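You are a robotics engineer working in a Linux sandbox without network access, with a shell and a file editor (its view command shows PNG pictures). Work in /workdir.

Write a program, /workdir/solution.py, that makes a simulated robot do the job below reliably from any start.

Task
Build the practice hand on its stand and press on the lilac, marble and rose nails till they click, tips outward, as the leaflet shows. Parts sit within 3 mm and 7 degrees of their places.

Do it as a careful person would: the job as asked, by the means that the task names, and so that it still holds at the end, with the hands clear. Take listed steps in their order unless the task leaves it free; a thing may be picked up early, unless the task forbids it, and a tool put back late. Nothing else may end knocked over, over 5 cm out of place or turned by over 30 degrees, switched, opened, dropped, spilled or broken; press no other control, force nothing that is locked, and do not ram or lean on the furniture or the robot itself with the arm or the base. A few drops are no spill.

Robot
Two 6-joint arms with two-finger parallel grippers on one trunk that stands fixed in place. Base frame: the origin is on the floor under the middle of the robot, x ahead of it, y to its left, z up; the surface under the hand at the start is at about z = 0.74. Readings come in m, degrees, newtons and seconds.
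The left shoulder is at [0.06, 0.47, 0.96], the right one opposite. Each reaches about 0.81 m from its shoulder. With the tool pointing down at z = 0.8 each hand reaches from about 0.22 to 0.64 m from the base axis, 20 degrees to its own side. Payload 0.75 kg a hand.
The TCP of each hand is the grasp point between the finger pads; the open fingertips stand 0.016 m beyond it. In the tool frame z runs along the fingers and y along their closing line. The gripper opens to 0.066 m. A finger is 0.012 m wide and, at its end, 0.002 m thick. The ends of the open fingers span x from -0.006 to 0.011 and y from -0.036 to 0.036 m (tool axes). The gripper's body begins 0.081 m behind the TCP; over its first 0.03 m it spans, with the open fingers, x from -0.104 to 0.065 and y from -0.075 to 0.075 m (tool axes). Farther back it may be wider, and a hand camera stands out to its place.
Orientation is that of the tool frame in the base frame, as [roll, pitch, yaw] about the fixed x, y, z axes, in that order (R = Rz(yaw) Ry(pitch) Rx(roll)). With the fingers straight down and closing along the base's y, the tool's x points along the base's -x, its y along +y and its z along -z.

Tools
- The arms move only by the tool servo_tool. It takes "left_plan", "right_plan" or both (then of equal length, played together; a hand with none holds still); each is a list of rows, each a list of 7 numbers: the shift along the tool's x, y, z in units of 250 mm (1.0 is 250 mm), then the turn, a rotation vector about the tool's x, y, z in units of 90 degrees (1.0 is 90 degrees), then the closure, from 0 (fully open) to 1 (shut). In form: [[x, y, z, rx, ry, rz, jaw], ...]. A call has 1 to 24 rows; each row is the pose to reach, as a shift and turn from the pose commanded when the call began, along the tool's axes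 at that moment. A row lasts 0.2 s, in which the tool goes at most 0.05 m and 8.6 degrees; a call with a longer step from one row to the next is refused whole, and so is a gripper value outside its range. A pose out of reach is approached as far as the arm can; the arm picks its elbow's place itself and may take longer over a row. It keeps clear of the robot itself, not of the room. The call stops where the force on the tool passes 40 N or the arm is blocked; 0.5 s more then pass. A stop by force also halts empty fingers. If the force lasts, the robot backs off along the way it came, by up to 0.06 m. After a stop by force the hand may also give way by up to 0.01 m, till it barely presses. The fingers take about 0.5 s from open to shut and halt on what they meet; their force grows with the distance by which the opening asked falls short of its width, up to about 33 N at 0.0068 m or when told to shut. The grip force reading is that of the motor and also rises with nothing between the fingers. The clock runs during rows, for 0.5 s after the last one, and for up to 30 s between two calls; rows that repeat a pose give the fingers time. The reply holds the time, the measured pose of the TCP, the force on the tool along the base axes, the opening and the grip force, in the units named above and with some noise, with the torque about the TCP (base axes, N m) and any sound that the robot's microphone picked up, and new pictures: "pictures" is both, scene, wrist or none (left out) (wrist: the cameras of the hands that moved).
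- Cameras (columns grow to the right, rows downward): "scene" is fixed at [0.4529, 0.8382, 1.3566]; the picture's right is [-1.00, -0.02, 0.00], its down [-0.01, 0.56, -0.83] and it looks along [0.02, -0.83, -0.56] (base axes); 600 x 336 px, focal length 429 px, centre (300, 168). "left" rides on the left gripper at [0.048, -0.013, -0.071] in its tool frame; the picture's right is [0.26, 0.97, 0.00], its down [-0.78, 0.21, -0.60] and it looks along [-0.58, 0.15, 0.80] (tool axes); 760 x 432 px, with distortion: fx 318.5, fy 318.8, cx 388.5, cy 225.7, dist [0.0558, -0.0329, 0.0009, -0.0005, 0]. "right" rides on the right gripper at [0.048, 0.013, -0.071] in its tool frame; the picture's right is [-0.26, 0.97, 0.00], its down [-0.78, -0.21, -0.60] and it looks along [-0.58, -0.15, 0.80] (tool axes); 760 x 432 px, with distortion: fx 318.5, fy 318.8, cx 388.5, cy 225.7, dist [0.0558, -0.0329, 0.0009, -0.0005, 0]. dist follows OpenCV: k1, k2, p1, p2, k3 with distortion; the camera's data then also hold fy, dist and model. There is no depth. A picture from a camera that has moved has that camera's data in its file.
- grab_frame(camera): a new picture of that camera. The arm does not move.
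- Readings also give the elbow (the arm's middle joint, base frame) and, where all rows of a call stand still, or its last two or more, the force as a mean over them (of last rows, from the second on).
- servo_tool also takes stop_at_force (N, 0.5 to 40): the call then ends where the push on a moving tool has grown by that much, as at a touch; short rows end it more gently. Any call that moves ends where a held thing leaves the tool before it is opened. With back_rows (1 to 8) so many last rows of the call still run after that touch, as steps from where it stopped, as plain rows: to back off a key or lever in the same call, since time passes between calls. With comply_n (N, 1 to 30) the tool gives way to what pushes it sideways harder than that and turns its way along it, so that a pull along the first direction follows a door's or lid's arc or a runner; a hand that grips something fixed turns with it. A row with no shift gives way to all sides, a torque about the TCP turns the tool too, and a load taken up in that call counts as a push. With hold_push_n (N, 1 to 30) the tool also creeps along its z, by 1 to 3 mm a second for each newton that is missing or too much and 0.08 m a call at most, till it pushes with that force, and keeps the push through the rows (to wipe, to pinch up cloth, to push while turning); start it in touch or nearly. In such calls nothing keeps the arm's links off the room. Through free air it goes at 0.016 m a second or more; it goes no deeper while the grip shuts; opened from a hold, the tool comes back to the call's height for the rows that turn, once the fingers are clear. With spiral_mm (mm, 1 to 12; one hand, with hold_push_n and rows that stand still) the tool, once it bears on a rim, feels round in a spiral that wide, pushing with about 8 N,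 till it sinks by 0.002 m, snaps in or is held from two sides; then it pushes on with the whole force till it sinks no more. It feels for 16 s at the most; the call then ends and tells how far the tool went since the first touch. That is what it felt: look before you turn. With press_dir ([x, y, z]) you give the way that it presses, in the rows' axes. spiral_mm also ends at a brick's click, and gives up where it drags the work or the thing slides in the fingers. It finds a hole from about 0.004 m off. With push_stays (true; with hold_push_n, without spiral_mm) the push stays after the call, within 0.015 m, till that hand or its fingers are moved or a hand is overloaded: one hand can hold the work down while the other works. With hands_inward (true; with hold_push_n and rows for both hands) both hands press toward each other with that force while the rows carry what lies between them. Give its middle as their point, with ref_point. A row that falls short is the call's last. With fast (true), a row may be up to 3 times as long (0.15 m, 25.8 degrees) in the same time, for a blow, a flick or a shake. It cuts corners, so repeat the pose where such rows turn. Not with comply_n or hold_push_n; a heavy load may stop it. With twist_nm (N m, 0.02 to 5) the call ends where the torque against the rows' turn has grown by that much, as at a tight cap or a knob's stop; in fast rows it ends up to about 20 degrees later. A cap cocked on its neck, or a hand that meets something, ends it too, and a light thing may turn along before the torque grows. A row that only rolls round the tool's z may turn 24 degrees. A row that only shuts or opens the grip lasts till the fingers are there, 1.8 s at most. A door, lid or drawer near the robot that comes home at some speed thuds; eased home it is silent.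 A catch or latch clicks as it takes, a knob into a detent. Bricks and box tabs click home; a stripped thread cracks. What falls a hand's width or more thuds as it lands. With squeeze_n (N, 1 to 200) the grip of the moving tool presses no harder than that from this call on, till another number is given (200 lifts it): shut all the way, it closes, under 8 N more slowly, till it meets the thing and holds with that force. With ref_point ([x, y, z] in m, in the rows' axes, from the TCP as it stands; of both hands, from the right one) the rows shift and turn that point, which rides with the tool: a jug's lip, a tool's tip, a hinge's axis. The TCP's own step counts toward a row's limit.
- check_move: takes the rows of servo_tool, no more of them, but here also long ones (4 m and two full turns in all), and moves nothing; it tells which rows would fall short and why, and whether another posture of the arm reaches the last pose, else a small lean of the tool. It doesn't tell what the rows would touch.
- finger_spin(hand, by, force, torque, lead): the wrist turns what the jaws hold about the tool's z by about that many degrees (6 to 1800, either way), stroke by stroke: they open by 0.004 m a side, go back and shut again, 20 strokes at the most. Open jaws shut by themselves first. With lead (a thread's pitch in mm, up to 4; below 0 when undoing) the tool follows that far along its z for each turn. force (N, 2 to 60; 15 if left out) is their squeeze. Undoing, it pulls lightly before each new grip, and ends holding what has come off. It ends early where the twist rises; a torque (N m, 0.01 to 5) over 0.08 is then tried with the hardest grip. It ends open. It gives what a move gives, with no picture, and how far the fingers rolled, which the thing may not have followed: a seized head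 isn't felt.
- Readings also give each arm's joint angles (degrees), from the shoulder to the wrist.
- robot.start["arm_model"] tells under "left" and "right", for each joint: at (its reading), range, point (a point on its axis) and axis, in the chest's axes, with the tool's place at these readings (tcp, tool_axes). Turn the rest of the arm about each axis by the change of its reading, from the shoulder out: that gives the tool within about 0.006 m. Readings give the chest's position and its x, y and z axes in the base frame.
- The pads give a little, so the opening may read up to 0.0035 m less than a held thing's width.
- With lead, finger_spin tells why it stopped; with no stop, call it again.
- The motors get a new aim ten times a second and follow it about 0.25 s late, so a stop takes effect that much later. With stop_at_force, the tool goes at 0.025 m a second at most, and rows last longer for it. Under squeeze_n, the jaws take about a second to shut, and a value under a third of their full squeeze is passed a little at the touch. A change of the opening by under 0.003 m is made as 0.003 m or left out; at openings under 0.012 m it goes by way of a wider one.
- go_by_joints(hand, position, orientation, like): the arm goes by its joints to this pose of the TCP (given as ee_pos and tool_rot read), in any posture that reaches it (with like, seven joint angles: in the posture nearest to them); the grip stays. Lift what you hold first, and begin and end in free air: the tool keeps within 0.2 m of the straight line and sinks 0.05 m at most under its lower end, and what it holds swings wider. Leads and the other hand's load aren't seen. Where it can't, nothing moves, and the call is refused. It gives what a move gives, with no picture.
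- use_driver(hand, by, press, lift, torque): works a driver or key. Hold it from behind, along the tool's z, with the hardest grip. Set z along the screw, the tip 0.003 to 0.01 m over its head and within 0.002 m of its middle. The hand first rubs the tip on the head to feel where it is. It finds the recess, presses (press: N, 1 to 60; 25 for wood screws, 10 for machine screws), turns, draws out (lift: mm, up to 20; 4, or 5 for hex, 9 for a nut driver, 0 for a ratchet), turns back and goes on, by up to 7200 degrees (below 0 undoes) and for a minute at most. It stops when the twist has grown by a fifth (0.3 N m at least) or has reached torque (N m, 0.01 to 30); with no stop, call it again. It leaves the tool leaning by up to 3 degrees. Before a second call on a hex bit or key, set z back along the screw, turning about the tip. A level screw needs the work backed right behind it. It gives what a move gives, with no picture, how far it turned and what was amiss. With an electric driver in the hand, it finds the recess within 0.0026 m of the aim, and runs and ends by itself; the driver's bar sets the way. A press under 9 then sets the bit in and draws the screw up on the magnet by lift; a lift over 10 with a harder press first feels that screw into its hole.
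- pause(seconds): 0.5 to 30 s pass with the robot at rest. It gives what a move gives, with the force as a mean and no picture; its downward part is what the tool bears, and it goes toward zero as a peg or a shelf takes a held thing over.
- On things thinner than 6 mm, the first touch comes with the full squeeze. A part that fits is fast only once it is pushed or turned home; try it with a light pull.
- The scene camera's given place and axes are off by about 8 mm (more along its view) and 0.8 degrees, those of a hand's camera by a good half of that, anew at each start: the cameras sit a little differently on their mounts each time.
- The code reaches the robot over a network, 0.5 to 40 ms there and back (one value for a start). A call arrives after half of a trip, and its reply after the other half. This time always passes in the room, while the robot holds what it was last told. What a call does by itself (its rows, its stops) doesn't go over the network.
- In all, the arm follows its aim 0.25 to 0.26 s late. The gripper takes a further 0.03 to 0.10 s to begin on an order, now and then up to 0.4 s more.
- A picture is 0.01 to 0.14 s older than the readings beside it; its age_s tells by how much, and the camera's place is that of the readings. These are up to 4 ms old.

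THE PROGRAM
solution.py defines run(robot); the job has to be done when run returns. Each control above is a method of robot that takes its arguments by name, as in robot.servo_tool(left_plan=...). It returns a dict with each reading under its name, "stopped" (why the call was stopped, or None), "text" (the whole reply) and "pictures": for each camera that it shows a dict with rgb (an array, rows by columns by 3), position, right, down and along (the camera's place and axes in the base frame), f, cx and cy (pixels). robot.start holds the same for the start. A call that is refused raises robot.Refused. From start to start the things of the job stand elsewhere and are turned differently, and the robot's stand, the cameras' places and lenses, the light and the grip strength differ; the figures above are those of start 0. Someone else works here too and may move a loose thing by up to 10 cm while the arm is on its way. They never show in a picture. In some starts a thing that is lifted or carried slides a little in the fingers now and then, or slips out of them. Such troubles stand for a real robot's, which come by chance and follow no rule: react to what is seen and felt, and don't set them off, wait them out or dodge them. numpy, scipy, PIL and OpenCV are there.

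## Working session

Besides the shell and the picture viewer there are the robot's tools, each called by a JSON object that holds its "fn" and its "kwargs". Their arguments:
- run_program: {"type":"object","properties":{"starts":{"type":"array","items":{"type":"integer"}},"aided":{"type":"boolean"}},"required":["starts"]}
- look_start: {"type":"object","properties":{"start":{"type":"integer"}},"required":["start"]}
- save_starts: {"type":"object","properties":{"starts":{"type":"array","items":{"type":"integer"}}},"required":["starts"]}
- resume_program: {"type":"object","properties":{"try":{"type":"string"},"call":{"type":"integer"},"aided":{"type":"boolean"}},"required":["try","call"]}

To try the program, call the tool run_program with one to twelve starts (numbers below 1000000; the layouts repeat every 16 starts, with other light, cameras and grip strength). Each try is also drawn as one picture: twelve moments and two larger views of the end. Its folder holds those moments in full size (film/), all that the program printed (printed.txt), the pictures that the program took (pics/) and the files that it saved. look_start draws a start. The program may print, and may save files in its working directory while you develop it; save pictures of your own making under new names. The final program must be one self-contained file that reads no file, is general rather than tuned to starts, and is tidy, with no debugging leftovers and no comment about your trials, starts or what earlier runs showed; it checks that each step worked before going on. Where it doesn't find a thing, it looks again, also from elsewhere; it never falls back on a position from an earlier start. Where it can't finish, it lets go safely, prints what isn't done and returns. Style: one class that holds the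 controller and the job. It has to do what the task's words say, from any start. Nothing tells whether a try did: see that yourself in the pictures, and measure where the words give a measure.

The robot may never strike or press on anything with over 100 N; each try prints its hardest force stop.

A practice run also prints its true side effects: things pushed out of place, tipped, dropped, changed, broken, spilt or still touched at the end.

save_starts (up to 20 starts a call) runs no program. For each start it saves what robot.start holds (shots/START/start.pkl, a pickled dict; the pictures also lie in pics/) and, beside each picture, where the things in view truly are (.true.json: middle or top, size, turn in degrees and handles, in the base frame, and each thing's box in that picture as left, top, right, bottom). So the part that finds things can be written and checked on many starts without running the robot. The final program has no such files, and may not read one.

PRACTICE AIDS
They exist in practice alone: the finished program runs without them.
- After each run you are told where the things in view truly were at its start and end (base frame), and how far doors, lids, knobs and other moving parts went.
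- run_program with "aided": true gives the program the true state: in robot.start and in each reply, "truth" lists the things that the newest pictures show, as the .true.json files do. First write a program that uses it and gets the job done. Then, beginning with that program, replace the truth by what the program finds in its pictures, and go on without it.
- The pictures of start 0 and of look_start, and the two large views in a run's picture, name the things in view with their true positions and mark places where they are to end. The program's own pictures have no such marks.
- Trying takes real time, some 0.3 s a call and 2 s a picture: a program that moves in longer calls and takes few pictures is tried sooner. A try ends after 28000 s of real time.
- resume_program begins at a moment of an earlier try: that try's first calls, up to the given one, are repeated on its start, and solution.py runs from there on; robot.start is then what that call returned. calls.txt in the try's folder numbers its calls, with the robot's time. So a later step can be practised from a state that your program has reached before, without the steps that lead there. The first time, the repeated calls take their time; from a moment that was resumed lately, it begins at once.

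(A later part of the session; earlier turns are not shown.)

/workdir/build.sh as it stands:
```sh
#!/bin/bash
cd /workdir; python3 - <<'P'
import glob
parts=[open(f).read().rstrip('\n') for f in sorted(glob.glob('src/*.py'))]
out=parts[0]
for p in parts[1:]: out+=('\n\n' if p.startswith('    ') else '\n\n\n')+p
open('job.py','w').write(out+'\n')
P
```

```bash
cd /workdir && ls && ./build.sh && wc job.py && diff -r src src_v16 && echo same; cat devrun.py | head -50; ls runs; df -h . | tail -1
```

```text
__pycache__
an1.py
an10.py
an11.py
an12.py
an13.py
an14.py
an15.py
an16.py
an2.py
an3.py
an4.py
an5.py
an6.py
an7.py
an8.py
an9.py
bodyB.pkl
build.sh
bundle.py
cal.py
core.py
cov0.pkl
cov1.pkl
creep.pkl
dev.py
devrun.py
dv.py
ed.py
fing.pkl
fit2.py
fitdev.py
fl.py
job.py
lg.py
m_jaw.pkl
nail.pkl
o1.txt
o2.txt
old.tgz
ortho.py
palm.pkl
pics
runs
shade.pkl
shade2.pkl
sheet.py
shots
show.py
solution.py
solution_fallback.py
src
src_v10
src_v11
src_v12
src_v13
src_v14
src_v15
src_v16
src_v6
start0
t1.py
t10.py
t11.py
t12.py
t13.py
t2.py
t3.py
t4.py
t5.py
t6.py
t7.py
t8.py
t9.py
under.pkl
under2.pkl
up.py
v
zoom.py
  2360  15590 125180 job.py
same
import sys; sys.path.insert(0,'/workdir')
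from dv import *
def run(robot):
    watch(HandBuilder(Tap(robot))).run()
002_start3
004_start3
005_start15
006_start15
007_start15
008_start15
009_start18
009_start28
010_start28
011_start28
012_start15
013_start15
014_start15
015_start15
016_start15
017_start15
018_start15
019_start15
020_start15
021_start15
022_start15
023_start15
024_start15
025_start15
026_start15
027_start15
028_start15
029_start15
030_start15
032_start15
033_start6
034_start15
035_start15
036_start15
037_start15
038_start15
039_start16
039_start22
039_start34
039_start44
040_start16
041_start48
041_start49
041_start50
041_start51
041_start52
041_start53
041_start55
041_start56
041_start57
041_start58
041_start59
041_start60
043_start59
044_start59
045_start59
046_start59
047_start59
048_start59
049_start49
049_start51
049_start53
049_start56
049_start57
049_start59
050_start59
051_start51
052_start60
053_start64
053_start65
053_start66
053_start67
053_start68
053_start69
053_start70
053_start73
053_start74
053_start75
053_start77
053_start78
054_start69
055_start69
056_start69
057_start74
058_start74
059_start74
060_start74
061_start77
062_start77
063_start77
064_start77
065_start77
066_start80
066_start81
066_start82
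066_start83
066_start84
066_start85
066_start86
066_start87
066_start88
066_start89
066_start92
066_start95
067_start105
067_start106
067_start107
067_start109
067_start110
067_start84
067_start86
067_start88
067_start95
067_start96
067_start97
067_start99
072_start97
073_start1000
073_start108
073_start111
073_start2026
073_start2051
073_start2058
073_start2059
073_start2072
073_start96
073_start97
073_start98
073_start99
074_start98
075_start2059
076_start97
077_start98
078_start112
078_start113
078_start114
078_start115
078_start116
078_start117
078_start118
078_start119
078_start120
078_start121
078_start122
078_start123
079_start119
093_start150
093_start163
093_start164
093_start165
093_start167
093_start168
093_start169
093_start170
093_start171
093_start172
093_start204
093_start220
094_start173
094_start174
094_start175
094_start176
094_start177
094_start178
094_start179
094_start180
094_start181
094_start182
094_start183
094_start184
095_start185
095_start186
095_start187
095_start189
095_start190
095_start191
095_start192
095_start193
095_start194
095_start195
095_start196
095_start197
096_start195
096_start196
096_start197
096_start198
096_start199
096_start200
096_start201
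096_start202
096_start203
096_start205
096_start206
096_start207
/dev/vda        252G   11G   71G  13% /
```

```bash
cd /workdir && cp job.py solution.py && python -c "import ast;t=ast.parse(open('solution.py').read());print([ (type(n).__name__,getattr(n,'name','')) for n in t.body if isinstance(n,(ast.ClassDef,ast.FunctionDef))])" && grep -n -i -E "truth|open\(|pickle|imwrite|\.save|start [0-9]|trial|earlier run|debug|TODO" solution.py; grep -n "print(" solution.py; sed -n 1,60p solution.py
```

```text
[('FunctionDef', 'pose'), ('FunctionDef', 'shift'), ('FunctionDef', 'rotation'), ('FunctionDef', 'spin'), ('FunctionDef', 'from_twist'), ('FunctionDef', 'to_twist'), ('FunctionDef', 'adjoint'), ('FunctionDef', 'apply'), ('FunctionDef', 'heading'), ('FunctionDef', 'above'), ('FunctionDef', 'spread'), ('FunctionDef', 'shape'), ('FunctionDef', 'box'), ('FunctionDef', 'prism'), ('FunctionDef', 'peg'), ('FunctionDef', 'stand_shape'), ('FunctionDef', 'cradle_shape'), ('FunctionDef', 'palm_shape'), ('FunctionDef', 'ring'), ('FunctionDef', 'finger_shape'), ('FunctionDef', 'nail_shape'), ('FunctionDef', 'jaw_shape'), ('FunctionDef', 'cast'), ('FunctionDef', 'first_met'), ('FunctionDef', 'project'), ('FunctionDef', 'sample'), ('FunctionDef', 'in_frame'), ('FunctionDef', 'colours'), ('FunctionDef', 'camera_tint'), ('FunctionDef', 'develop'), ('FunctionDef', 'outline'), ('FunctionDef', 'shape_noise'), ('FunctionDef', 'find_edges'), ('FunctionDef', 'nearest_edge'), ('FunctionDef', 'search'), ('FunctionDef', 'align'), ('FunctionDef', 'stencil'), ('FunctionDef', 'candidates'), ('FunctionDef', 'lightness'), ('FunctionDef', 'shows_nail_underside'), ('FunctionDef', 'shows_cradle_underside'), ('FunctionDef', 'floor_votes'), ('FunctionDef', 'turned'), ('FunctionDef', 'kind_of'), ('FunctionDef',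 'finger_kind'), ('FunctionDef', 'nail_kind'), ('FunctionDef', 'kinds_like'), ('FunctionDef', 'jaw_points'), ('FunctionDef', 'lowest_corner'), ('FunctionDef', 'distance_to'), ('FunctionDef', 'leaning'), ('FunctionDef', 'grips_at'), ('FunctionDef', 'grips_for'), ('FunctionDef', 'slant_costs'), ('FunctionDef', 'cradle_grips'), ('FunctionDef', 'crowding'), ('FunctionDef', 'nail_grips'), ('FunctionDef', 'nail_presses'), ('FunctionDef', 'finger_seat'), ('FunctionDef', 'nail_seat'), ('ClassDef', 'Setback'), ('ClassDef', 'HandBuilder'), ('FunctionDef', 'run')]
1257:            trials, eye = [], self.trace_camera(view.arm)[0][:3, 3]
1263:                        trials.append(best)
1265:            for trial in sorted(trials, key=SCORE, reverse=True):
1266:                sight = (trial.middle - eye) / norm(trial.middle - eye)
1267:                if trial.score > 0.5 and all(norm(np.cross(sight, other - trial.middle)) > 0.014 for other in taken):
1268:                    taken.append(trial.middle)
1269:                    if trial.shown > (0.4 if len(members) == 1 else self.share_to_show(trial)):
1270:                        self.adopt(trial)
1272:    def share_to_show(self, trial):
1274:        away = [norm(apply(T, trial.kind.body.centre) - trial.middle) for T in self.lost_at(trial.kind)]
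1275:        if trial.score < 0.6 or not away:
1277:        return 0.4 if min(away) < 0.008 else 0.65 if trial.kind.group == 'nail' else 0.9
1283:    def adopt(self, trial):
1285:        loose = [thing for thing in self.things if thing.kind is trial.kind and thing.parent is None]
1287:        if thing and self.trust_in(thing) < trial.score - 0.06:
1288:            self.declare(thing, trial.T, thing.kind.doubt)
1289:            self.correct(*self.match(trial.view, [thing, *self.family(thing)], trial.widely).evidence)
1290:            thing.seen, thing.hit, thing.trust, thing.shown = True, trial.score, trial.score, trial.shown
1700:                                     key=lambda trial: trial.score * (self.room(trial.middle[None], self.obstacles(nail)) > 0.5))
2311:                print(f'{step.name}: {trouble}')
2344:                print(trouble)
2351:            print(trouble)
2356:        print('Not done: ' + ', '.join(missing) if missing else 'The hand is built and all five nails have clicked.')
"""Builds the practice hand on its stand and presses the five nails on."""
from collections import Counter
from contextlib import suppress
from itertools import combinations, product
from operator import attrgetter
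from types import SimpleNamespace as Bag

import cv2
import numpy as np
from numpy.linalg import inv, norm, solve
from scipy.spatial import ConvexHull
from scipy.spatial.distance import cdist
from scipy.spatial.transform import Rotation
from scipy.special import expit

MM = 0.001
DEG = np.pi / 180
TABLE = 0.74


# ---------------------------------------------------------------- poses

def pose(place=(0, 0, 0), turn=None):
    T = np.eye(4)
    T[:3, 3] = place
    if turn is not None:
        T[:3, :3] = turn
    return T


def shift(x=0.0, y=0.0, z=0.0):
    """A shift given in millimetres."""
    return pose(np.array([x, y, z]) * MM)


def rotation(vector):
    return cv2.Rodrigues(np.array(vector, float))[0]


def spin(axis, degrees):
    return pose(turn=rotation(np.eye(3)['xyz'.index(axis)] * degrees * DEG))


def from_twist(v):
    return pose(v[:3], rotation(v[3:]))


def to_twist(T):
    return np.r_[T[:3, 3], Rotation.from_matrix(T[:3, :3]).as_rotvec()]


def adjoint(T):
    """Carries a twist from the frame T into the frame that T is given in."""
    R = T[:3, :3]
    return np.block([[R, np.cross(T[:3, 3], R.T).T], [np.zeros((3, 3)), R]])


def apply(T, points):
    return np.asarray(points) @ T[:3, :3].T + T[:3, 3]
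```

{"fn": "run_program", "kwargs": {"starts": [208,209,210,211,212,213,214,215,216,217,218,219], "aided": false}}

```text
start 208: the program ran to its end; ended at 2771 s after 1086 calls; force stops 0; side effects: none; picture: runs/097_start208/film.png
truly, at the start (base frame, m): hand stand middle [0.452, 0.057, 0.759], turned -85.0 degrees; purple cradle bar middle [0.325, 0.247, 0.756], turned 74.0 degrees; practice palm middle [0.491, 0.302, 0.758], turned -57.0 degrees; long practice finger middle [0.432, -0.09, 0.754], turned -90.0 degrees; practice thumb middle [0.446, -0.13, 0.755], turned -90.0 degrees; medium practice finger middle [0.437, -0.17, 0.754], turned -90.0 degrees; short practice finger middle [0.445, -0.21, 0.754], turned -90.0 degrees; medium practice finger middle [0.402, -0.284, 0.748], turned 91.0 degrees; marble nail middle [0.322, -0.09, 0.76], turned -90.0 degrees; lilac nail middle [0.322, -0.13, 0.76], turned -90.0 degrees; rose nail middle [0.322, -0.17, 0.76], turned -90.0 degrees; marble nail middle [0.322, -0.21, 0.76], turned -90.0 degrees; lilac nail middle [0.322, -0.25, 0.76], turned -90.0 degrees; finger board middle [0.395, -0.17, 0.749], turned -90.0 degrees; palm board middle [0.416, 0.277, 0.743], turned -89.0 degrees
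truly, at the end (base frame, m): hand stand middle [0.453, 0.057, 0.759], turned -85.0 degrees; purple cradle bar middle [0.386, 0.061, 0.76], turned -85.0 degrees; practice palm middle [0.479, 0.064, 0.776], turned -84.0 degrees; long practice finger middle [0.382, 0.045, 0.775], turned -78.0 degrees; practice thumb middle [0.456, 0.005, 0.775], turned -33.0 degrees; medium practice finger middle [0.398, 0.02, 0.775], turned -65.0 degrees; short practice finger middle [0.398, 0.101, 0.775], turned -107.0 degrees; medium practice finger middle [0.386, 0.075, 0.775], turned -93.0 degrees; marble nail middle [0.384, -0.02, 0.752], turned -85.0 degrees; lilac nail middle [0.324, -0.153, 0.748], turned 77.0 degrees; rose nail middle [0.326, -0.193, 0.748], turned 84.0 degrees; marble nail middle [0.337, 0.035, 0.78], turned -77.0 degrees; lilac nail middle [0.327, -0.268, 0.748], turned 81.0 degrees; palm board middle [0.416, 0.277, 0.743], turned -89.0 degrees; finger board middle [0.4, -0.169, 0.749], turned -88.0 degrees
middle nail: the jaws did not close on the marble nail as they should
middle nail: the marble nail is not where it was
middle nail: the marble nail could not be gripped as it lay
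middle nail: the marble nail slipped out
middle nail: the marble nail slipped out
middle nail: the jaws did not close on the marble nail as they should
middle nail: the jaws did not close on the marble nail as they should
middle nail: the marble nail slipped out
no marble nail is to be seen
Not done: ring nail, index nail, little nail, thumb nail

start 209: the program ran to its end; ended at 1667 s after 813 calls; force stops 0; side effects: none; picture: runs/097_start209/film.png
truly, at the start (base frame, m): hand stand middle [0.483, 0.049, 0.759], turned -92.0 degrees; purple cradle bar middle [0.336, 0.3, 0.755], turned -45.0 degrees; practice palm middle [0.515, 0.258, 0.758], turned -154.0 degrees; long practice finger middle [0.585, -0.119, 0.748], turned 170.0 degrees; practice thumb middle [0.496, -0.13, 0.755], turned -90.0 degrees; medium practice finger middle [0.487, -0.17, 0.754], turned -90.0 degrees; short practice finger middle [0.495, -0.21, 0.754], turned -90.0 degrees; medium practice finger middle [0.47, -0.302, 0.748], turned 121.0 degrees; marble nail middle [0.372, -0.09, 0.76], turned -90.0 degrees; lilac nail middle [0.372, -0.13, 0.76], turned -90.0 degrees; rose nail middle [0.372, -0.17, 0.76], turned -90.0 degrees; marble nail middle [0.372, -0.21, 0.76], turned -90.0 degrees; lilac nail middle [0.372, -0.25, 0.76], turned -90.0 degrees; finger board middle [0.445, -0.17, 0.749], turned -90.0 degrees; palm board middle [0.46, 0.275, 0.743], turned -90.0 degrees
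truly, at the end (base frame, m): hand stand middle [0.483, 0.049, 0.759], turned -92.0 degrees; purple cradle bar middle [0.417, 0.061, 0.76], turned -92.0 degrees; practice palm middle [0.51, 0.053, 0.776], turned -92.0 degrees; long practice finger middle [0.412, 0.048, 0.775], turned -86.0 degrees; practice thumb middle [0.478, -0.002, 0.775], turned -40.0 degrees; medium practice finger middle [0.423, 0.02, 0.775], turned -73.0 degrees; short practice finger middle [0.433, 0.099, 0.775], turned -112.0 degrees; medium practice finger middle [0.419, 0.076, 0.775], turned -99.0 degrees; marble nail middle [0.365, 0.045, 0.78], turned -87.0 degrees; lilac nail middle [0.383, 0.008, 0.78], turned -72.0 degrees; rose nail middle [0.457, -0.027, 0.78], turned -41.0 degrees; marble nail middle [0.377, 0.083, 0.78], turned -99.0 degrees; lilac nail middle [0.402, 0.112, 0.781], turned -112.0 degrees; palm board middle [0.46, 0.275, 0.743], turned -90.0 degrees; finger board middle [0.445, -0.17, 0.749], turned -90.0 degrees
middle finger: the long finger is not where it was
The hand is built and all five nails have clicked.

start 210: the program ran to its end; ended at 1664 s after 807 calls; force stops 0; side effects: none; picture: runs/097_start210/film.png
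truly, at the start (base frame, m): hand stand middle [0.55, 0.071, 0.759], turned -92.0 degrees; purple cradle bar middle [0.384, 0.28, 0.753], turned -105.0 degrees; practice palm middle [0.539, 0.275, 0.758], turned 76.0 degrees; long practice finger middle [0.517, -0.045, 0.748], turned 148.0 degrees; practice thumb middle [0.546, -0.13, 0.755], turned -90.0 degrees; medium practice finger middle [0.537, -0.17, 0.754], turned -90.0 degrees; short practice finger middle [0.652, -0.221, 0.748], turned 4.0 degrees; medium practice finger middle [0.524, -0.209, 0.754], turned -77.0 degrees; marble nail middle [0.422, -0.09, 0.76], turned -90.0 degrees; lilac nail middle [0.422, -0.13, 0.76], turned -90.0 degrees; rose nail middle [0.422, -0.17, 0.76], turned -90.0 degrees; marble nail middle [0.422, -0.21, 0.76], turned -90.0 degrees; lilac nail middle [0.422, -0.25, 0.76], turned -90.0 degrees; finger board middle [0.495, -0.17, 0.749], turned -90.0 degrees; palm board middle [0.52, 0.303, 0.743], turned -108.0 degrees
truly, at the end (base frame, m): hand stand middle [0.506, 0.094, 0.759], turned -91.0 degrees; purple cradle bar middle [0.441, 0.106, 0.76], turned -91.0 degrees; practice palm middle [0.533, 0.098, 0.776], turned -91.0 degrees; long practice finger middle [0.436, 0.091, 0.775], turned -84.0 degrees; practice thumb middle [0.502, 0.042, 0.775], turned -39.0 degrees; medium practice finger middle [0.446, 0.065, 0.775], turned -72.0 degrees; short practice finger middle [0.456, 0.143, 0.775], turned -110.0 degrees; medium practice finger middle [0.442, 0.12, 0.775], turned -98.0 degrees; marble nail middle [0.389, 0.087, 0.78], turned -83.0 degrees; lilac nail middle [0.406, 0.052, 0.78], turned -72.0 degrees; rose nail middle [0.481, 0.017, 0.78], turned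 -40.0 degrees; marble nail middle [0.4, 0.125, 0.78], turned -98.0 degrees; lilac nail middle [0.424, 0.155, 0.781], turned -111.0 degrees; palm board middle [0.52, 0.303, 0.743], turned -108.0 degrees; finger board middle [0.495, -0.17, 0.749], turned -90.0 degrees
middle finger: the long finger is not where it was
The hand is built and all five nails have clicked.

start 211: the program ran to its end; ended at 1766 s after 835 calls; force stops 0; side effects: none; picture: runs/097_start211/film.png
truly, at the start (base frame, m): hand stand middle [0.476, 0.068, 0.759], turned -87.0 degrees; purple cradle bar middle [0.286, 0.204, 0.754], turned 105.0 degrees; practice palm middle [0.493, 0.277, 0.758], turned -16.0 degrees; long practice finger middle [0.432, -0.09, 0.754], turned -90.0 degrees; practice thumb middle [0.446, -0.13, 0.755], turned -90.0 degrees; medium practice finger middle [0.437, -0.17, 0.754], turned -90.0 degrees; short practice finger middle [0.449, -0.211, 0.754], turned 77.0 degrees; medium practice finger middle [0.433, -0.299, 0.749], turned -53.0 degrees; marble nail middle [0.322, -0.09, 0.76], turned -90.0 degrees; lilac nail middle [0.322, -0.13, 0.76], turned -90.0 degrees; rose nail middle [0.322, -0.17, 0.76], turned -90.0 degrees; marble nail middle [0.322, -0.21, 0.76], turned -90.0 degrees; lilac nail middle [0.322, -0.25, 0.76], turned -90.0 degrees; finger board middle [0.395, -0.17, 0.749], turned -90.0 degrees; palm board middle [0.41, 0.275, 0.743], turned -90.0 degrees
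truly, at the end (base frame, m): hand stand middle [0.477, 0.068, 0.759], turned -87.0 degrees; purple cradle bar middle [0.41, 0.074, 0.76], turned -87.0 degrees; practice palm middle [0.503, 0.075, 0.776], turned -87.0 degrees; long practice finger middle [0.407, 0.06, 0.775], turned -80.0 degrees; practice thumb middle [0.477, 0.016, 0.775], turned -34.0 degrees; medium practice finger middle [0.42, 0.034, 0.775], turned -65.0 degrees; short practice finger middle [0.423, 0.114, 0.775], turned -107.0 degrees; medium practice finger middle [0.41, 0.089, 0.775], turned -94.0 degrees; marble nail middle [0.361, 0.051, 0.78], turned -80.0 degrees; lilac nail middle [0.382, 0.016, 0.78], turned -66.0 degrees; rose nail middle [0.458, -0.011, 0.78], turned -35.0 degrees; marble nail middle [0.369, 0.092, 0.78], turned -92.0 degrees; lilac nail middle [0.39, 0.124, 0.781], turned -106.0 degrees; palm board middle [0.41, 0.275, 0.743], turned -90.0 degrees; finger board middle [0.395, -0.17, 0.749], turned -90.0 degrees
ring nail: the marble nail is not where it was
The hand is built and all five nails have clicked.

start 212: the program ran to its end; ended at 1839 s after 895 calls; force stops 0; side effects: none; picture: runs/097_start212/film.png
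truly, at the start (base frame, m): hand stand middle [0.533, 0.052, 0.759], turned -87.0 degrees; purple cradle bar middle [0.383, 0.266, 0.754], turned 125.0 degrees; practice palm middle [0.591, 0.284, 0.758], turned 144.0 degrees; long practice finger middle [0.501, -0.07, 0.754], turned -90.0 degrees; practice thumb middle [0.546, -0.13, 0.755], turned -90.0 degrees; medium practice finger middle [0.627, -0.169, 0.749], turned 83.0 degrees; short practice finger middle [0.545, -0.21, 0.754], turned -90.0 degrees; medium practice finger middle [0.54, -0.301, 0.748], turned -118.0 degrees; marble nail middle [0.422, -0.09, 0.76], turned -90.0 degrees; lilac nail middle [0.422, -0.13, 0.76], turned -90.0 degrees; rose nail middle [0.422, -0.17, 0.76], turned -90.0 degrees; marble nail middle [0.422, -0.21, 0.76], turned -90.0 degrees; lilac nail middle [0.422, -0.25, 0.76], turned -90.0 degrees; finger board middle [0.495, -0.17, 0.749], turned -90.0 degrees; palm board middle [0.511, 0.281, 0.743], turned -87.0 degrees
truly, at the end (base frame, m): hand stand middle [0.501, 0.098, 0.759], turned -88.0 degrees; purple cradle bar middle [0.435, 0.106, 0.76], turned -88.0 degrees; practice palm middle [0.528, 0.103, 0.776], turned -87.0 degrees; long practice finger middle [0.431, 0.091, 0.775], turned -81.0 degrees; practice thumb middle [0.501, 0.046, 0.775], turned -35.0 degrees; medium practice finger middle [0.435, 0.119, 0.775], turned -95.0 degrees; short practice finger middle [0.448, 0.145, 0.775], turned -110.0 degrees; medium practice finger middle [0.444, 0.064, 0.775], turned -68.0 degrees; marble nail middle [0.393, 0.123, 0.78], turned -96.0 degrees; lilac nail middle [0.416, 0.156, 0.781], turned -109.0 degrees; rose nail middle [0.482, 0.019, 0.78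], turned -34.0 degrees; marble nail middle [0.385, 0.084, 0.78], turned -80.0 degrees; lilac nail middle [0.405, 0.048, 0.78], turned -65.0 degrees; palm board middle [0.511, 0.281, 0.743], turned -87.0 degrees; finger board middle [0.495, -0.17, 0.749], turned -90.0 degrees
The hand is built and all five nails have clicked.

start 213: the program ran to its end; ended at 1573 s after 765 calls; force stops 0; side effects: none; picture: runs/097_start213/film.png
truly, at the start (base frame, m): hand stand middle [0.472, 0.053, 0.759], turned -84.0 degrees; purple cradle bar middle [0.317, 0.277, 0.756], turned -96.0 degrees; practice palm middle [0.453, 0.287, 0.758], turned 58.0 degrees; long practice finger middle [0.398, -0.089, 0.754], turned -88.0 degrees; practice thumb middle [0.532, -0.146, 0.749], turned 133.0 degrees; medium practice finger middle [0.437, -0.17, 0.754], turned -90.0 degrees; short practice finger middle [0.445, -0.21, 0.754], turned -90.0 degrees; medium practice finger middle [0.396, -0.266, 0.754], turned -113.0 degrees; marble nail middle [0.322, -0.09, 0.76], turned -90.0 degrees; rose nail middle [0.322, -0.17, 0.76], turned -90.0 degrees; finger board middle [0.395, -0.17, 0.749], turned -90.0 degrees; palm board middle [0.394, 0.268, 0.743], turned -96.0 degrees; leaflet middle [0.748, 0.085, 0.873], turned -105.0 degrees
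truly, at the end (base frame, m): hand stand middle [0.472, 0.054, 0.759], turned -85.0 degrees; purple cradle bar middle [0.405, 0.058, 0.76], turned -85.0 degrees; practice palm middle [0.499, 0.06, 0.776], turned -84.0 degrees; long practice finger middle [0.402, 0.043, 0.775], turned -79.0 degrees; practice thumb middle [0.474, 0.001, 0.775], turned -33.0 degrees; medium practice finger middle [0.404, 0.071, 0.775], turned -92.0 degrees; short practice finger middle [0.417, 0.096, 0.775], turned -105.0 degrees; medium practice finger middle [0.416, 0.017, 0.775], turned -65.0 degrees; marble nail middle [0.356, 0.034, 0.78], turned -81.0 degrees; lilac nail middle [0.378, -0.001, 0.78], turned -64.0 degrees; rose nail middle [0.456, -0.027, 0.78], turned -34.0 degrees; marble nail middle [0.362, 0.072, 0.78], turned -93.0 degrees; lilac nail middle [0.384, 0.105, 0.781], turned -105.0 degrees; palm board middle [0.394, 0.268, 0.743], turned -96.0 degrees; finger board middle [0.395, -0.17, 0.749], turned -90.0 degrees
The hand is built and all five nails have clicked.

start 214: the program ran to its end; ended at 1500 s after 754 calls; force stops 0; side effects: none; picture: runs/097_start214/film.png
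truly, at the start (base frame, m): hand stand middle [0.487, 0.004, 0.759], turned -88.0 degrees; purple cradle bar middle [0.325, 0.189, 0.755], turned 63.0 degrees; practice palm middle [0.485, 0.228, 0.758], turned 16.0 degrees; long practice finger middle [0.482, -0.14, 0.754], turned -90.0 degrees; practice thumb middle [0.496, -0.18, 0.755], turned -90.0 degrees; medium practice finger middle [0.487, -0.22, 0.754], turned -90.0 degrees; short practice finger middle [0.495, -0.26, 0.754], turned -90.0 degrees; medium practice finger middle [0.457, -0.32, 0.754], turned -88.0 degrees; marble nail middle [0.372, -0.14, 0.76], turned -90.0 degrees; lilac nail middle [0.372, -0.18, 0.76], turned -90.0 degrees; rose nail middle [0.372, -0.22, 0.76], turned -90.0 degrees; marble nail middle [0.372, -0.26, 0.76], turned -90.0 degrees; finger board middle [0.445, -0.22, 0.749], turned -90.0 degrees; palm board middle [0.449, 0.218, 0.743], turned -90.0 degrees
truly, at the end (base frame, m): hand stand middle [0.461, 0.031, 0.759], turned -88.0 degrees; purple cradle bar middle [0.395, 0.038, 0.76], turned -88.0 degrees; practice palm middle [0.488, 0.036, 0.776], turned -87.0 degrees; long practice finger middle [0.39, 0.023, 0.775], turned -81.0 degrees; practice thumb middle [0.461, -0.021, 0.775], turned -35.0 degrees; medium practice finger middle [0.403, -0.003, 0.775], turned -68.0 degrees; short practice finger middle [0.407, 0.078, 0.775], turned -110.0 degrees; medium practice finger middle [0.394, 0.052, 0.775], turned -95.0 degrees; marble nail middle [0.344, 0.016, 0.78], turned -82.0 degrees; lilac nail middle [0.365, -0.019, 0.78], turned -69.0 degrees; rose nail middle [0.442, -0.048, 0.78], turned -34.0 degrees; marble nail middle [0.353, 0.056, 0.78],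 turned -97.0 degrees; lilac nail middle [0.375, 0.089, 0.781], turned -109.0 degrees; palm board middle [0.449, 0.218, 0.743], turned -90.0 degrees; finger board middle [0.445, -0.22, 0.749], turned -90.0 degrees
The hand is built and all five nails have clicked.

start 215: the program ran to its end; ended at 1629 s after 799 calls; force stops 0; side effects: none; picture: runs/097_start215/film.png
truly, at the start (base frame, m): hand stand middle [0.456, 0.076, 0.759], turned -84.0 degrees; purple cradle bar middle [0.347, 0.28, 0.756], turned -87.0 degrees; practice palm middle [0.491, 0.284, 0.758], turned -37.0 degrees; long practice finger middle [0.364, -0.12, 0.754], turned 173.0 degrees; practice thumb middle [0.499, -0.067, 0.754], turned 107.0 degrees; medium practice finger middle [0.437, -0.17, 0.754], turned -90.0 degrees; short practice finger middle [0.445, -0.21, 0.754], turned -90.0 degrees; medium practice finger middle [0.434, -0.31, 0.75], turned -162.0 degrees; marble nail middle [0.322, -0.09, 0.76], turned -90.0 degrees; lilac nail middle [0.322, -0.13, 0.76], turned -90.0 degrees; rose nail middle [0.322, -0.17, 0.76], turned -90.0 degrees; marble nail middle [0.322, -0.21, 0.76], turned -90.0 degrees; lilac nail middle [0.322, -0.25, 0.76], turned -90.0 degrees; finger board middle [0.395, -0.17, 0.749], turned -90.0 degrees; palm board middle [0.425, 0.283, 0.743], turned -87.0 degrees
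truly, at the end (base frame, m): hand stand middle [0.463, 0.072, 0.759], turned -85.0 degrees; purple cradle bar middle [0.396, 0.076, 0.76], turned -86.0 degrees; practice palm middle [0.49, 0.079, 0.776], turned -85.0 degrees; long practice finger middle [0.393, 0.061, 0.775], turned -79.0 degrees; practice thumb middle [0.465, 0.02, 0.775], turned -33.0 degrees; medium practice finger middle [0.396, 0.09, 0.775], turned -92.0 degrees; short practice finger middle [0.408, 0.115, 0.775], turned -104.0 degrees; medium practice finger middle [0.407, 0.036, 0.775], turned -65.0 degrees; marble nail middle [0.347, 0.052, 0.78], turned -81.0 degrees; lilac nail middle [0.369, 0.018, 0.78], turned -64.0 degrees; rose nail middle [0.447, -0.007, 0.78], turned -32.0 degrees; marble nail middle [0.354, 0.092, 0.78], turned -93.0 degrees; lilac nail middle [0.375, 0.124, 0.781], turned -104.0 degrees; palm board middle [0.425, 0.283, 0.743], turned -87.0 degrees; finger board middle [0.395, -0.17, 0.749], turned -90.0 degrees
The hand is built and all five nails have clicked.

start 216: the program ran to its end; ended at 1552 s after 783 calls; force stops 0; side effects: none; picture: runs/097_start216/film.png
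truly, at the start (base frame, m): hand stand middle [0.479, 0.049, 0.759], turned -87.0 degrees; purple cradle bar middle [0.317, 0.262, 0.756], turned 88.0 degrees; practice palm middle [0.465, 0.234, 0.758], turned 90.0 degrees; long practice finger middle [0.535, -0.165, 0.748], turned -146.0 degrees; practice thumb middle [0.446, -0.13, 0.755], turned -90.0 degrees; medium practice finger middle [0.437, -0.17, 0.754], turned -90.0 degrees; short practice finger middle [0.445, -0.21, 0.754], turned -90.0 degrees; medium practice finger middle [0.411, -0.292, 0.752], turned 49.0 degrees; lilac nail middle [0.322, -0.13, 0.76], turned -90.0 degrees; palm board middle [0.428, 0.248, 0.743], turned -89.0 degrees; finger board middle [0.395, -0.17, 0.749], turned -90.0 degrees; leaflet middle [0.728, 0.132, 0.873], turned -87.0 degrees
truly, at the end (base frame, m): hand stand middle [0.489, 0.044, 0.759], turned -87.0 degrees; purple cradle bar middle [0.423, 0.05, 0.76], turned -87.0 degrees; practice palm middle [0.516, 0.05, 0.776], turned -86.0 degrees; long practice finger middle [0.419, 0.034, 0.775], turned -79.0 degrees; practice thumb middle [0.49, -0.009, 0.775], turned -34.0 degrees; medium practice finger middle [0.423, 0.064, 0.775], turned -94.0 degrees; short practice finger middle [0.436, 0.09, 0.775], turned -110.0 degrees; medium practice finger middle [0.433, 0.009, 0.775], turned -66.0 degrees; marble nail middle [0.373, 0.025, 0.78], turned -82.0 degrees; lilac nail middle [0.395, -0.009, 0.78], turned -68.0 degrees; rose nail middle [0.472, -0.036, 0.78], turned -36.0 degrees; marble nail middle [0.381, 0.067, 0.78], turned -94.0 degrees; lilac nail middle [0.404, 0.101, 0.781], turned -108.0 degrees; palm board middle [0.428, 0.248, 0.743], turned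 -89.0 degrees; finger board middle [0.395, -0.17, 0.749], turned -90.0 degrees
little finger: the little finger does not sit in its place
The hand is built and all five nails have clicked.

start 217: the program ran to its end; ended at 1624 s after 813 calls; force stops 0; side effects: none; picture: runs/097_start217/film.png
truly, at the start (base frame, m): hand stand middle [0.499, 0.011, 0.759], turned -82.0 degrees; purple cradle bar middle [0.334, 0.222, 0.756], turned -131.0 degrees; practice palm middle [0.502, 0.222, 0.758], turned 3.0 degrees; long practice finger middle [0.482, -0.14, 0.754], turned -90.0 degrees; practice thumb middle [0.496, -0.18, 0.755], turned -90.0 degrees; medium practice finger middle [0.58, -0.246, 0.748], turned 31.0 degrees; short practice finger middle [0.495, -0.26, 0.754], turned -90.0 degrees; medium practice finger middle [0.487, -0.3, 0.754], turned -90.0 degrees; marble nail middle [0.372, -0.14, 0.76], turned -90.0 degrees; lilac nail middle [0.372, -0.18, 0.76], turned -90.0 degrees; rose nail middle [0.372, -0.22, 0.76], turned -90.0 degrees; marble nail middle [0.372, -0.26, 0.76], turned -90.0 degrees; lilac nail middle [0.372, -0.3, 0.76], turned -90.0 degrees; finger board middle [0.445, -0.22, 0.749], turned -90.0 degrees; palm board middle [0.425, 0.225, 0.743], turned -97.0 degrees
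truly, at the end (base frame, m): hand stand middle [0.457, 0.036, 0.759], turned -81.0 degrees; purple cradle bar middle [0.391, 0.036, 0.76], turned -81.0 degrees; practice palm middle [0.484, 0.045, 0.776], turned -81.0 degrees; long practice finger middle [0.388, 0.021, 0.775], turned -76.0 degrees; practice thumb middle [0.463, -0.016, 0.775], turned -29.0 degrees; medium practice finger middle [0.389, 0.05, 0.775], turned -89.0 degrees; short practice finger middle [0.399, 0.076, 0.775], turned -102.0 degrees; medium practice finger middle [0.404, -0.004, 0.775], turned -61.0 degrees; marble nail middle [0.343, 0.01, 0.78], turned -76.0 degrees; lilac nail middle [0.367, -0.025, 0.78], turned -60.0 degrees; rose nail middle [0.447, -0.044, 0.78], turned -29.0 degrees; marble nail middle [0.347, 0.049, 0.78], turned -91.0 degrees; lilac nail middle [0.366, 0.083, 0.781], turned -102.0 degrees; palm board middle [0.423, 0.228, 0.743], turned -96.0 degrees; finger board middle [0.445, -0.22, 0.749], turned -90.0 degrees
The hand is built and all five nails have clicked.

start 218: the program ran to its end; ended at 2429 s after 1083 calls; force stops 0; side effects: none; picture: runs/097_start218/film.png
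truly, at the start (base frame, m): hand stand middle [0.443, 0.072, 0.759], turned -90.0 degrees; purple cradle bar middle [0.283, 0.195, 0.754], turned 81.0 degrees; practice palm middle [0.467, 0.245, 0.758], turned 2.0 degrees; long practice finger middle [0.409, -0.076, 0.754], turned -110.0 degrees; practice thumb middle [0.446, -0.13, 0.755], turned -90.0 degrees; medium practice finger middle [0.44, -0.172, 0.754], turned 93.0 degrees; short practice finger middle [0.445, -0.21, 0.754], turned -90.0 degrees; medium practice finger middle [0.437, -0.25, 0.754], turned -90.0 degrees; marble nail middle [0.322, -0.09, 0.76], turned -90.0 degrees; lilac nail middle [0.322, -0.13, 0.76], turned -90.0 degrees; rose nail middle [0.322, -0.17, 0.76], turned -90.0 degrees; marble nail middle [0.322, -0.21, 0.76], turned -90.0 degrees; lilac nail middle [0.322, -0.25, 0.76], turned -90.0 degrees; palm board middle [0.41, 0.275, 0.743], turned -90.0 degrees; finger board middle [0.395, -0.17, 0.749], turned -90.0 degrees; leaflet middle [0.741, 0.113, 0.873], turned -98.0 degrees
truly, at the end (base frame, m): hand stand middle [0.444, 0.071, 0.759], turned -90.0 degrees; purple cradle bar middle [0.378, 0.081, 0.76], turned -90.0 degrees; practice palm middle [0.471, 0.076, 0.776], turned -90.0 degrees; long practice finger middle [0.373, 0.067, 0.775], turned -84.0 degrees; practice thumb middle [0.441, 0.02, 0.775], turned -38.0 degrees; medium practice finger middle [0.385, 0.04, 0.775], turned -69.0 degrees; short practice finger middle [0.384, 0.122, 0.775], turned -109.0 degrees; medium practice finger middle [0.379, 0.095, 0.775], turned -96.0 degrees; marble nail middle [0.326, 0.062, 0.78], turned -83.0 degrees; lilac nail middle [0.346, 0.025, 0.78], turned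 -70.0 degrees; rose nail middle [0.322, -0.17, 0.76], turned -90.0 degrees; marble nail middle [0.337, 0.099, 0.78], turned -95.0 degrees; lilac nail middle [0.328, 0.139, 0.742], turned -130.0 degrees; palm board middle [0.41, 0.275, 0.743], turned -90.0 degrees; finger board middle [0.395, -0.17, 0.749], turned -90.0 degrees
palm: the palm slipped out
little nail: the little nail does not sit in its place
little nail: the jaws did not close on the lilac nail as they should
little nail: the jaws did not close on the lilac nail as they should
little nail: the lilac nail is not where it was
little nail: the jaws did not close on the lilac nail as they should
little nail: the jaws did not close on the lilac nail as they should
little nail: the jaws did not close on the lilac nail as they should
little nail: out of reach
little nail: the jaws did not close on the lilac nail as they should
little nail: the jaws did not close on the lilac nail as they should
little nail: the jaws did not close on the lilac nail as they should
little nail: the jaws did not close on the lilac nail as they should
the little nail could not be put in place
Not done: little nail, thumb nail

start 219: the program ran to its end; ended at 1584 s after 790 calls; force stops 0; side effects: none; picture: runs/097_start219/film.png
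truly, at the start (base frame, m): hand stand middle [0.519, 0.012, 0.759], turned -95.0 degrees; purple cradle bar middle [0.327, 0.221, 0.756], turned 72.0 degrees; practice palm middle [0.487, 0.257, 0.758], turned 125.0 degrees; long practice finger middle [0.583, -0.231, 0.748], turned -30.0 degrees; practice thumb middle [0.473, -0.125, 0.755], turned -72.0 degrees; medium practice finger middle [0.487, -0.22, 0.754], turned -90.0 degrees; short practice finger middle [0.495, -0.26, 0.754], turned -90.0 degrees; medium practice finger middle [0.461, -0.34, 0.751], turned -125.0 degrees; marble nail middle [0.372, -0.14, 0.76], turned -90.0 degrees; lilac nail middle [0.372, -0.18, 0.76], turned -90.0 degrees; rose nail middle [0.372, -0.22, 0.76], turned -90.0 degrees; marble nail middle [0.372, -0.26, 0.76], turned -90.0 degrees; lilac nail middle [0.372, -0.3, 0.76], turned -90.0 degrees; finger board middle [0.445, -0.22, 0.749], turned -90.0 degrees; palm board middle [0.413, 0.238, 0.743], turned -81.0 degrees
truly, at the end (base frame, m): hand stand middle [0.464, 0.039, 0.759], turned -95.0 degrees; purple cradle bar middle [0.4, 0.055, 0.76], turned -95.0 degrees; practice palm middle [0.492, 0.042, 0.776], turned -95.0 degrees; long practice finger middle [0.394, 0.042, 0.775], turned -89.0 degrees; practice thumb middle [0.457, -0.012, 0.775], turned -43.0 degrees; medium practice finger middle [0.403, 0.014, 0.775], turned -75.0 degrees; short practice finger middle [0.418, 0.091, 0.775], turned -114.0 degrees; medium practice finger middle [0.401, 0.068, 0.775], turned -100.0 degrees; marble nail middle [0.347, 0.041, 0.78], turned -89.0 degrees; lilac nail middle [0.363, 0.003, 0.78], turned -76.0 degrees; rose nail middle [0.434, -0.036, 0.78],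 turned -43.0 degrees; marble nail middle [0.36, 0.076, 0.78], turned -101.0 degrees; lilac nail middle [0.387, 0.105, 0.781], turned -113.0 degrees; palm board middle [0.413, 0.239, 0.743], turned -81.0 degrees; finger board middle [0.445, -0.22, 0.749], turned -90.0 degrees
The hand is built and all five nails have clicked.
```

```bash
cd /workdir && ls runs/097_start208 runs/097_start218 && cat runs/097_start208/printed.txt && wc -l runs/097_start208/calls.txt && head -5 runs/097_start208/calls.txt | cut -c1-300 && ls runs/097_start208/pics | wc -l && cat dv.py
```

```text
runs/097_start208:
calls.txt
film
film.png
pics
printed.txt
solution.py

runs/097_start218:
calls.txt
film
film.png
pics
printed.txt
solution.py
middle nail: the jaws did not close on the marble nail as they should
middle nail: the marble nail is not where it was
middle nail: the marble nail could not be gripped as it lay
middle nail: the marble nail slipped out
middle nail: the marble nail slipped out
middle nail: the jaws did not close on the marble nail as they should
middle nail: the jaws did not close on the marble nail as they should
middle nail: the marble nail slipped out
no marble nail is to be seen
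Not done: ring nail, index nail, little nail, thumb nail
1086 runs/097_start208/calls.txt
1 6.0 s servo_tool
2 10.3 s servo_tool
3 11.0 s servo_tool
4 17.8 s servo_tool
5 21.1 s servo_tool
602
"""Dev helpers on top of job.py"""
import os;os.environ.setdefault('OPENBLAS_NUM_THREADS','1')
import sys,pickle,time,glob,json,re
sys.path.insert(0,'/workdir')
from job import *
import job
np.set_printoptions(precision=1,suppress=True,linewidth=170)
MD=np.array([1000]*3+[57.3]*3)
NAMES={'stand':'hand stand','cradle bar':'purple cradle bar','palm':'practice palm','long finger':'long practice finger','medium finger':'medium practice finger','short finger':'short practice finger','thumb':'practice thumb'}
def truth_of(s):
    T={}
    for f in glob.glob(f'/workdir/shots/{s%16}/pics/*.true.json'):
        for t in json.load(open(f))['things']: T[t['name']+str(t['centre'])]=t
    return list(T.values())
def compare(b,truth):
    o=[]
    for t in b.things:
        if t.T is None: o.append(t.kind.name+' LOST');continue
        T=b.where(t);c=apply(T,t.kind.body.centre);c_=[x for x in truth if x['name']==NAMES.get(t.kind.name,t.kind.name)]
        if not c_: continue
        x=min(c_,key=lambda x:norm(c-x['centre']));d=(c-x['centre'])*1e3;per=180 if t.kind.group=='board' else 360
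        o.append('%s %.0f,%.0f,%.0f|%.0f|t%.0f/%d'%(t.kind.name[:6],*d,(heading(T)-x['yaw']+per/2)%per-per/2,np.degrees(np.arccos(T[2,2])),x['tilt']))
    return '  '.join(o)
def overlay(b,view,sc=1,crop=None,gap=2.5,tag=''):
    cam=b.trace_camera(view.arm)[0];scene=b.scene(cam,b.known())
    im=np.clip(view.rgb,0,255).astype(np.uint8);x0,y0,x1,y1=crop or (0,0,760,432)
    im=cv2.warpAffine(im,np.array([[1/sc,0,x0+.5/sc-.5],[0,1/sc,y0+.5/sc-.5]]),(int((x1-x0)*sc),int((y1-y0)*sc)),flags=cv2.INTER_CUBIC|cv2.WARP_INVERSE_MAP)
    jaws=b.jaws_in(cam,JAWS,[view.arm])
    for k,(body,T) in enumerate(scene[4:]+jaws):
        n=len(scene)-4;r=outline(view,body,T,scene if k<n else jaws,gap/min(sc,1.5)*1.3)
        col=(0,255,255) if k>=n else (0,255,0) if getattr(b.known()[k],'seen',None) is not False else (255,0,0)
        for q in np.round((r.pixels-[x0,y0]+.5)*sc-.5).astype(int):
            if 0<=q[0]<im.shape[1] and 0<=q[1]<im.shape[0]: im[q[1]:q[1]+1+(sc>2),q[0]:q[0]+1+(sc>2)]=col
    im=np.ascontiguousarray(im[::-1,::-1]);cv2.putText(im,tag,(3,12),0,.45,(255,255,0),1,cv2.LINE_AA);return im
def grid(ims,n,fn='/workdir/v/a.png'):
    ims=list(ims)
    while len(ims)%n: ims.append(np.zeros_like(ims[0]))
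    cv2.imwrite(fn,np.vstack([np.hstack(ims[i:i+n]) for i in range(0,len(ims),n)])[...,::-1])
def hits(b): return ' '.join('%s:%.2f/%.1f'%(t.kind.name[:4],t.hit,t.shown) for t in b.known() if getattr(t,'seen',None) is not None)
class Tap:
    limit=1800
    """Counts calls, keeps pictures."""
    def __init__(s,robot,n=0): s.r=robot;s.start=robot.start;s.Refused=robot.Refused;s.n=n;s.say=print
    def __getattr__(s,name):
        f=getattr(s.r,name)
        def g(**k):
            s.n+=1
            if s.n>s.limit: raise SystemExit('call limit')
            r=f(**k);extra=[l for l in r['text'].split('\n') if not re.match(r'(t:|(left|right)_[a-z_ ]+:|(left|right) joints allow|chest|truth|picture|stops so far: \d+, the hardest at \d+ N$|taken)',l)]
            if extra: getattr(s,'say')('   >>',' | '.join(extra)[:200])
            return r
        return g
import io,traceback
SHARED=list({id(k):k for k in KINDS}.values())+list(FITS.values())
class Pk(pickle.Pickler):
    def persistent_id(s,o): return next((i for i,k in enumerate(SHARED) if k is o),None) if isinstance(o,Bag) else None
class Un(pickle.Unpickler):
    def persistent_load(s,i): return SHARED[i] if i<len(SHARED) else None
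def dump(b):
    f=io.BytesIO();Pk(f).dump({k:v for k,v in b.__dict__.items() if k not in('robot','reply') and not callable(v)});return f.getvalue()
def undump(s,robot=None):
    b=HandBuilder.__new__(HandBuilder);b.__dict__.update(Un(io.BytesIO(s)).load());b.robot=robot;b.__dict__.setdefault('used',Counter())
    for name,kind,on,seat in STEPS: b.steps[name].seat=seat
    return b
def save(b,name,quiet=False):
    pickle.dump((b.robot.n,dump(b)),open(name+'.ck','wb'))
    if not quiet: print('checkpoint',name,b.robot.n)
def load(robot,path):
    n,s=pickle.load(open(glob.glob('/workdir/runs/'+path.replace('/','*/')+'.ck')[0],'rb'));b=undump(s,Tap(robot,n));b.reply=robot.start;return watch(b)
def watch(b):
    """Saves the state before each picture, for replay, and logs the main moves."""
    snap=b.snap
    def snap2(arm):
        v=snap(arm);v.n=b.robot.n;p=dict(b.reply['pictures'][arm.name]);p['rgb']=cv2.imencode('.png',p['rgb'])[1];pickle.dump((dump(b),arm.name,p,b.reply.get('truth')),open('s%04d.pkl'%v.n,'wb'));return v
    b.snap=snap2;log=open('log.txt','w');t0=time.time()
    def say(*a): print('%4d %4.0fs'%(b.robot.n,time.time()-t0),*a,file=log,flush=True)
    b.say=b.robot.say=say
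    send=b.send;calls=open('forces.pkl','wb')
    def send2(arm,aims,**k):
        a0,q0=arm.aim,arm.q
        try: return send(arm,aims,**k)
        finally:
            r=b.reply;pickle.dump(dict(n=b.robot.n,arm=arm.name,a0=a0,q0=q0,aims=aims,q=arm.q,f=r[arm.name+'_ft_force'],t=r[arm.name+'_torque'],w=arm.width,tool=b.tool(arm),stopped=r['stopped'],who=[f.name for f in traceback.extract_stack() if f.filename.endswith('job.py')]),calls);calls.flush()
    b.send=send2
    def wrap(name,before=None,after=None):
        f=getattr(b,name)
        def g(*a,**k):
            if before: before(*a,**k)
            try: r=f(*a,**k)
            except Setback as e:
                if not hasattr(e,'told'): e.told=1;say('  !! in',name,e)
                raise
            if after: after(r,*a,**k)
            return r
        setattr(b,name,g)
    def mis():
        st=getattr(b,'now',None);t=st and next((a.load for a in b.arms if a.load),st.thing)
        return ' | off %s'%b.misfit(b.steps[st.name],t) if t and t.T is not None and b.stand.T is not None and st.on and t.kind is st.kind and norm(b.misfit(st,t)[:3])<60 else ''
    def start(st):
        if not st.failures: save(b,st.name.replace(' ','_'),True)
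        b.now=st;say('== '+st.name,'failures',st.failures)
    wrap('install',start,lambda r,st:say('== DONE',st.name,b.misfit(st,st.thing)))
    wrap('look',after=lambda r,arm:say('  look',arm.name[0],hits(b),mis()))
    wrap('grasp',lambda t,p:say('grasp',t.kind.name,p.arm.name,'cost %.0f'%getattr(p,'cost',0),'lean %.0f'%np.degrees(np.arccos(-(b.where(t)@p.hold)[2,2])),'at',b.where(t)[:3,3]*1e3,'relay' if getattr(p,'put',None) is not None else ''),lambda r,t,p:say('  width',p.arm.width,tw(p.hold@t.T)))
    wrap('put_down',lambda a,T:say('put_down',(T@TIP)[:3,3]*1e3))
    wrap('align',after=lambda r,*a:say('  aligned',mis()))
    wrap('press',after=lambda r,arm,g,p,f:say('  press',arm.name[0],(apply(b.tool(arm),p)-apply(g,p))*1e3,np.array(b.reply[arm.name+'_ft_force'])))
    for n in('recover','review','hold_palm','let_go','set_aside','present','press_on','pass_over'): wrap(n,lambda *a,n=n,**k:say(n))
    wrap('slide_in',lambda st,a:st.failures or save(b,st.name.replace(' ','_')+'_held',True));wrap('lay_on',lambda st,a:st.failures or save(b,st.name.replace(' ','_')+'_held',True))
    wrap('identify',lambda t:say('identify',t.kind.name),lambda r,t:say('  is',t.kind.name,t.T is not None));wrap('check',lambda *a:say('== check'),lambda r,*a:[say('   ',st.name,st.done and b.misfit(st,st.thing)) for st in b.work()]);wrap('fetch');wrap('best_stand_shift',after=lambda r:say('shift',r*1e3))
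    wrap('survey',after=lambda r:(save(b,'survey',True),say('edge %.3f'%b.table_edge,compare(b,truth_of(int(os.getcwd().split('start')[1]))))))
    return b
import os
def replay(path):
    s,h,p,tr=pickle.load(open(path,'rb'));b=undump(s);arm=getattr(b,h)
    if p['rgb'].ndim<3: p['rgb']=cv2.imdecode(p['rgb'],1)
    v=develop(p,arm.tint);v.arm=arm;v.truth=tr;return b,v
def tw(T): return to_twist(T)*MD
def sd(b,A): return np.sqrt(np.diag(A@b.doubt@A.T))*MD
def get(b,kind,k=0): return [t for t in b.things if t.kind is kind][k]
def forces(run):
    f=open(glob.glob('/workdir/runs/'+run+'*')[0]+'/forces.pkl','rb');o=[]
    while True:
        try: o.append(Bag(**pickle.load(f)))
        except Exception: return o
def from_picture(robot,run,n):
    """State at a picture of an earlier run."""
    s,h,p,tr=pickle.load(open(glob.glob('/workdir/runs/%s*'%run)[0]+'/s%04d.pkl'%n,'rb'));b=undump(s,Tap(robot,n));b.reply=robot.start;return watch(b)
def told(b,*names):
    tr=b.reply.get('truth') or []
    return ' '.join('%s %s y%.0f t%.0f;'%(t['name'][:6],np.array(t['centre'])*1e3,t['yaw'],t['tilt']) for t in tr if any(n in t['name'] for n in names))
_undump=undump
def undump(s,robot=None):
    b=_undump(s,robot)
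    if 'fixtures' not in b.__dict__: b.fixtures=[(x,np.eye(4)) for x in b.boards]
    return b

_undump2=undump
def undump(s,robot=None):
    b=_undump2(s,robot)
    for t in b.things:
        if not hasattr(t,'trust'): t.trust=t.best_hit
    return b
```

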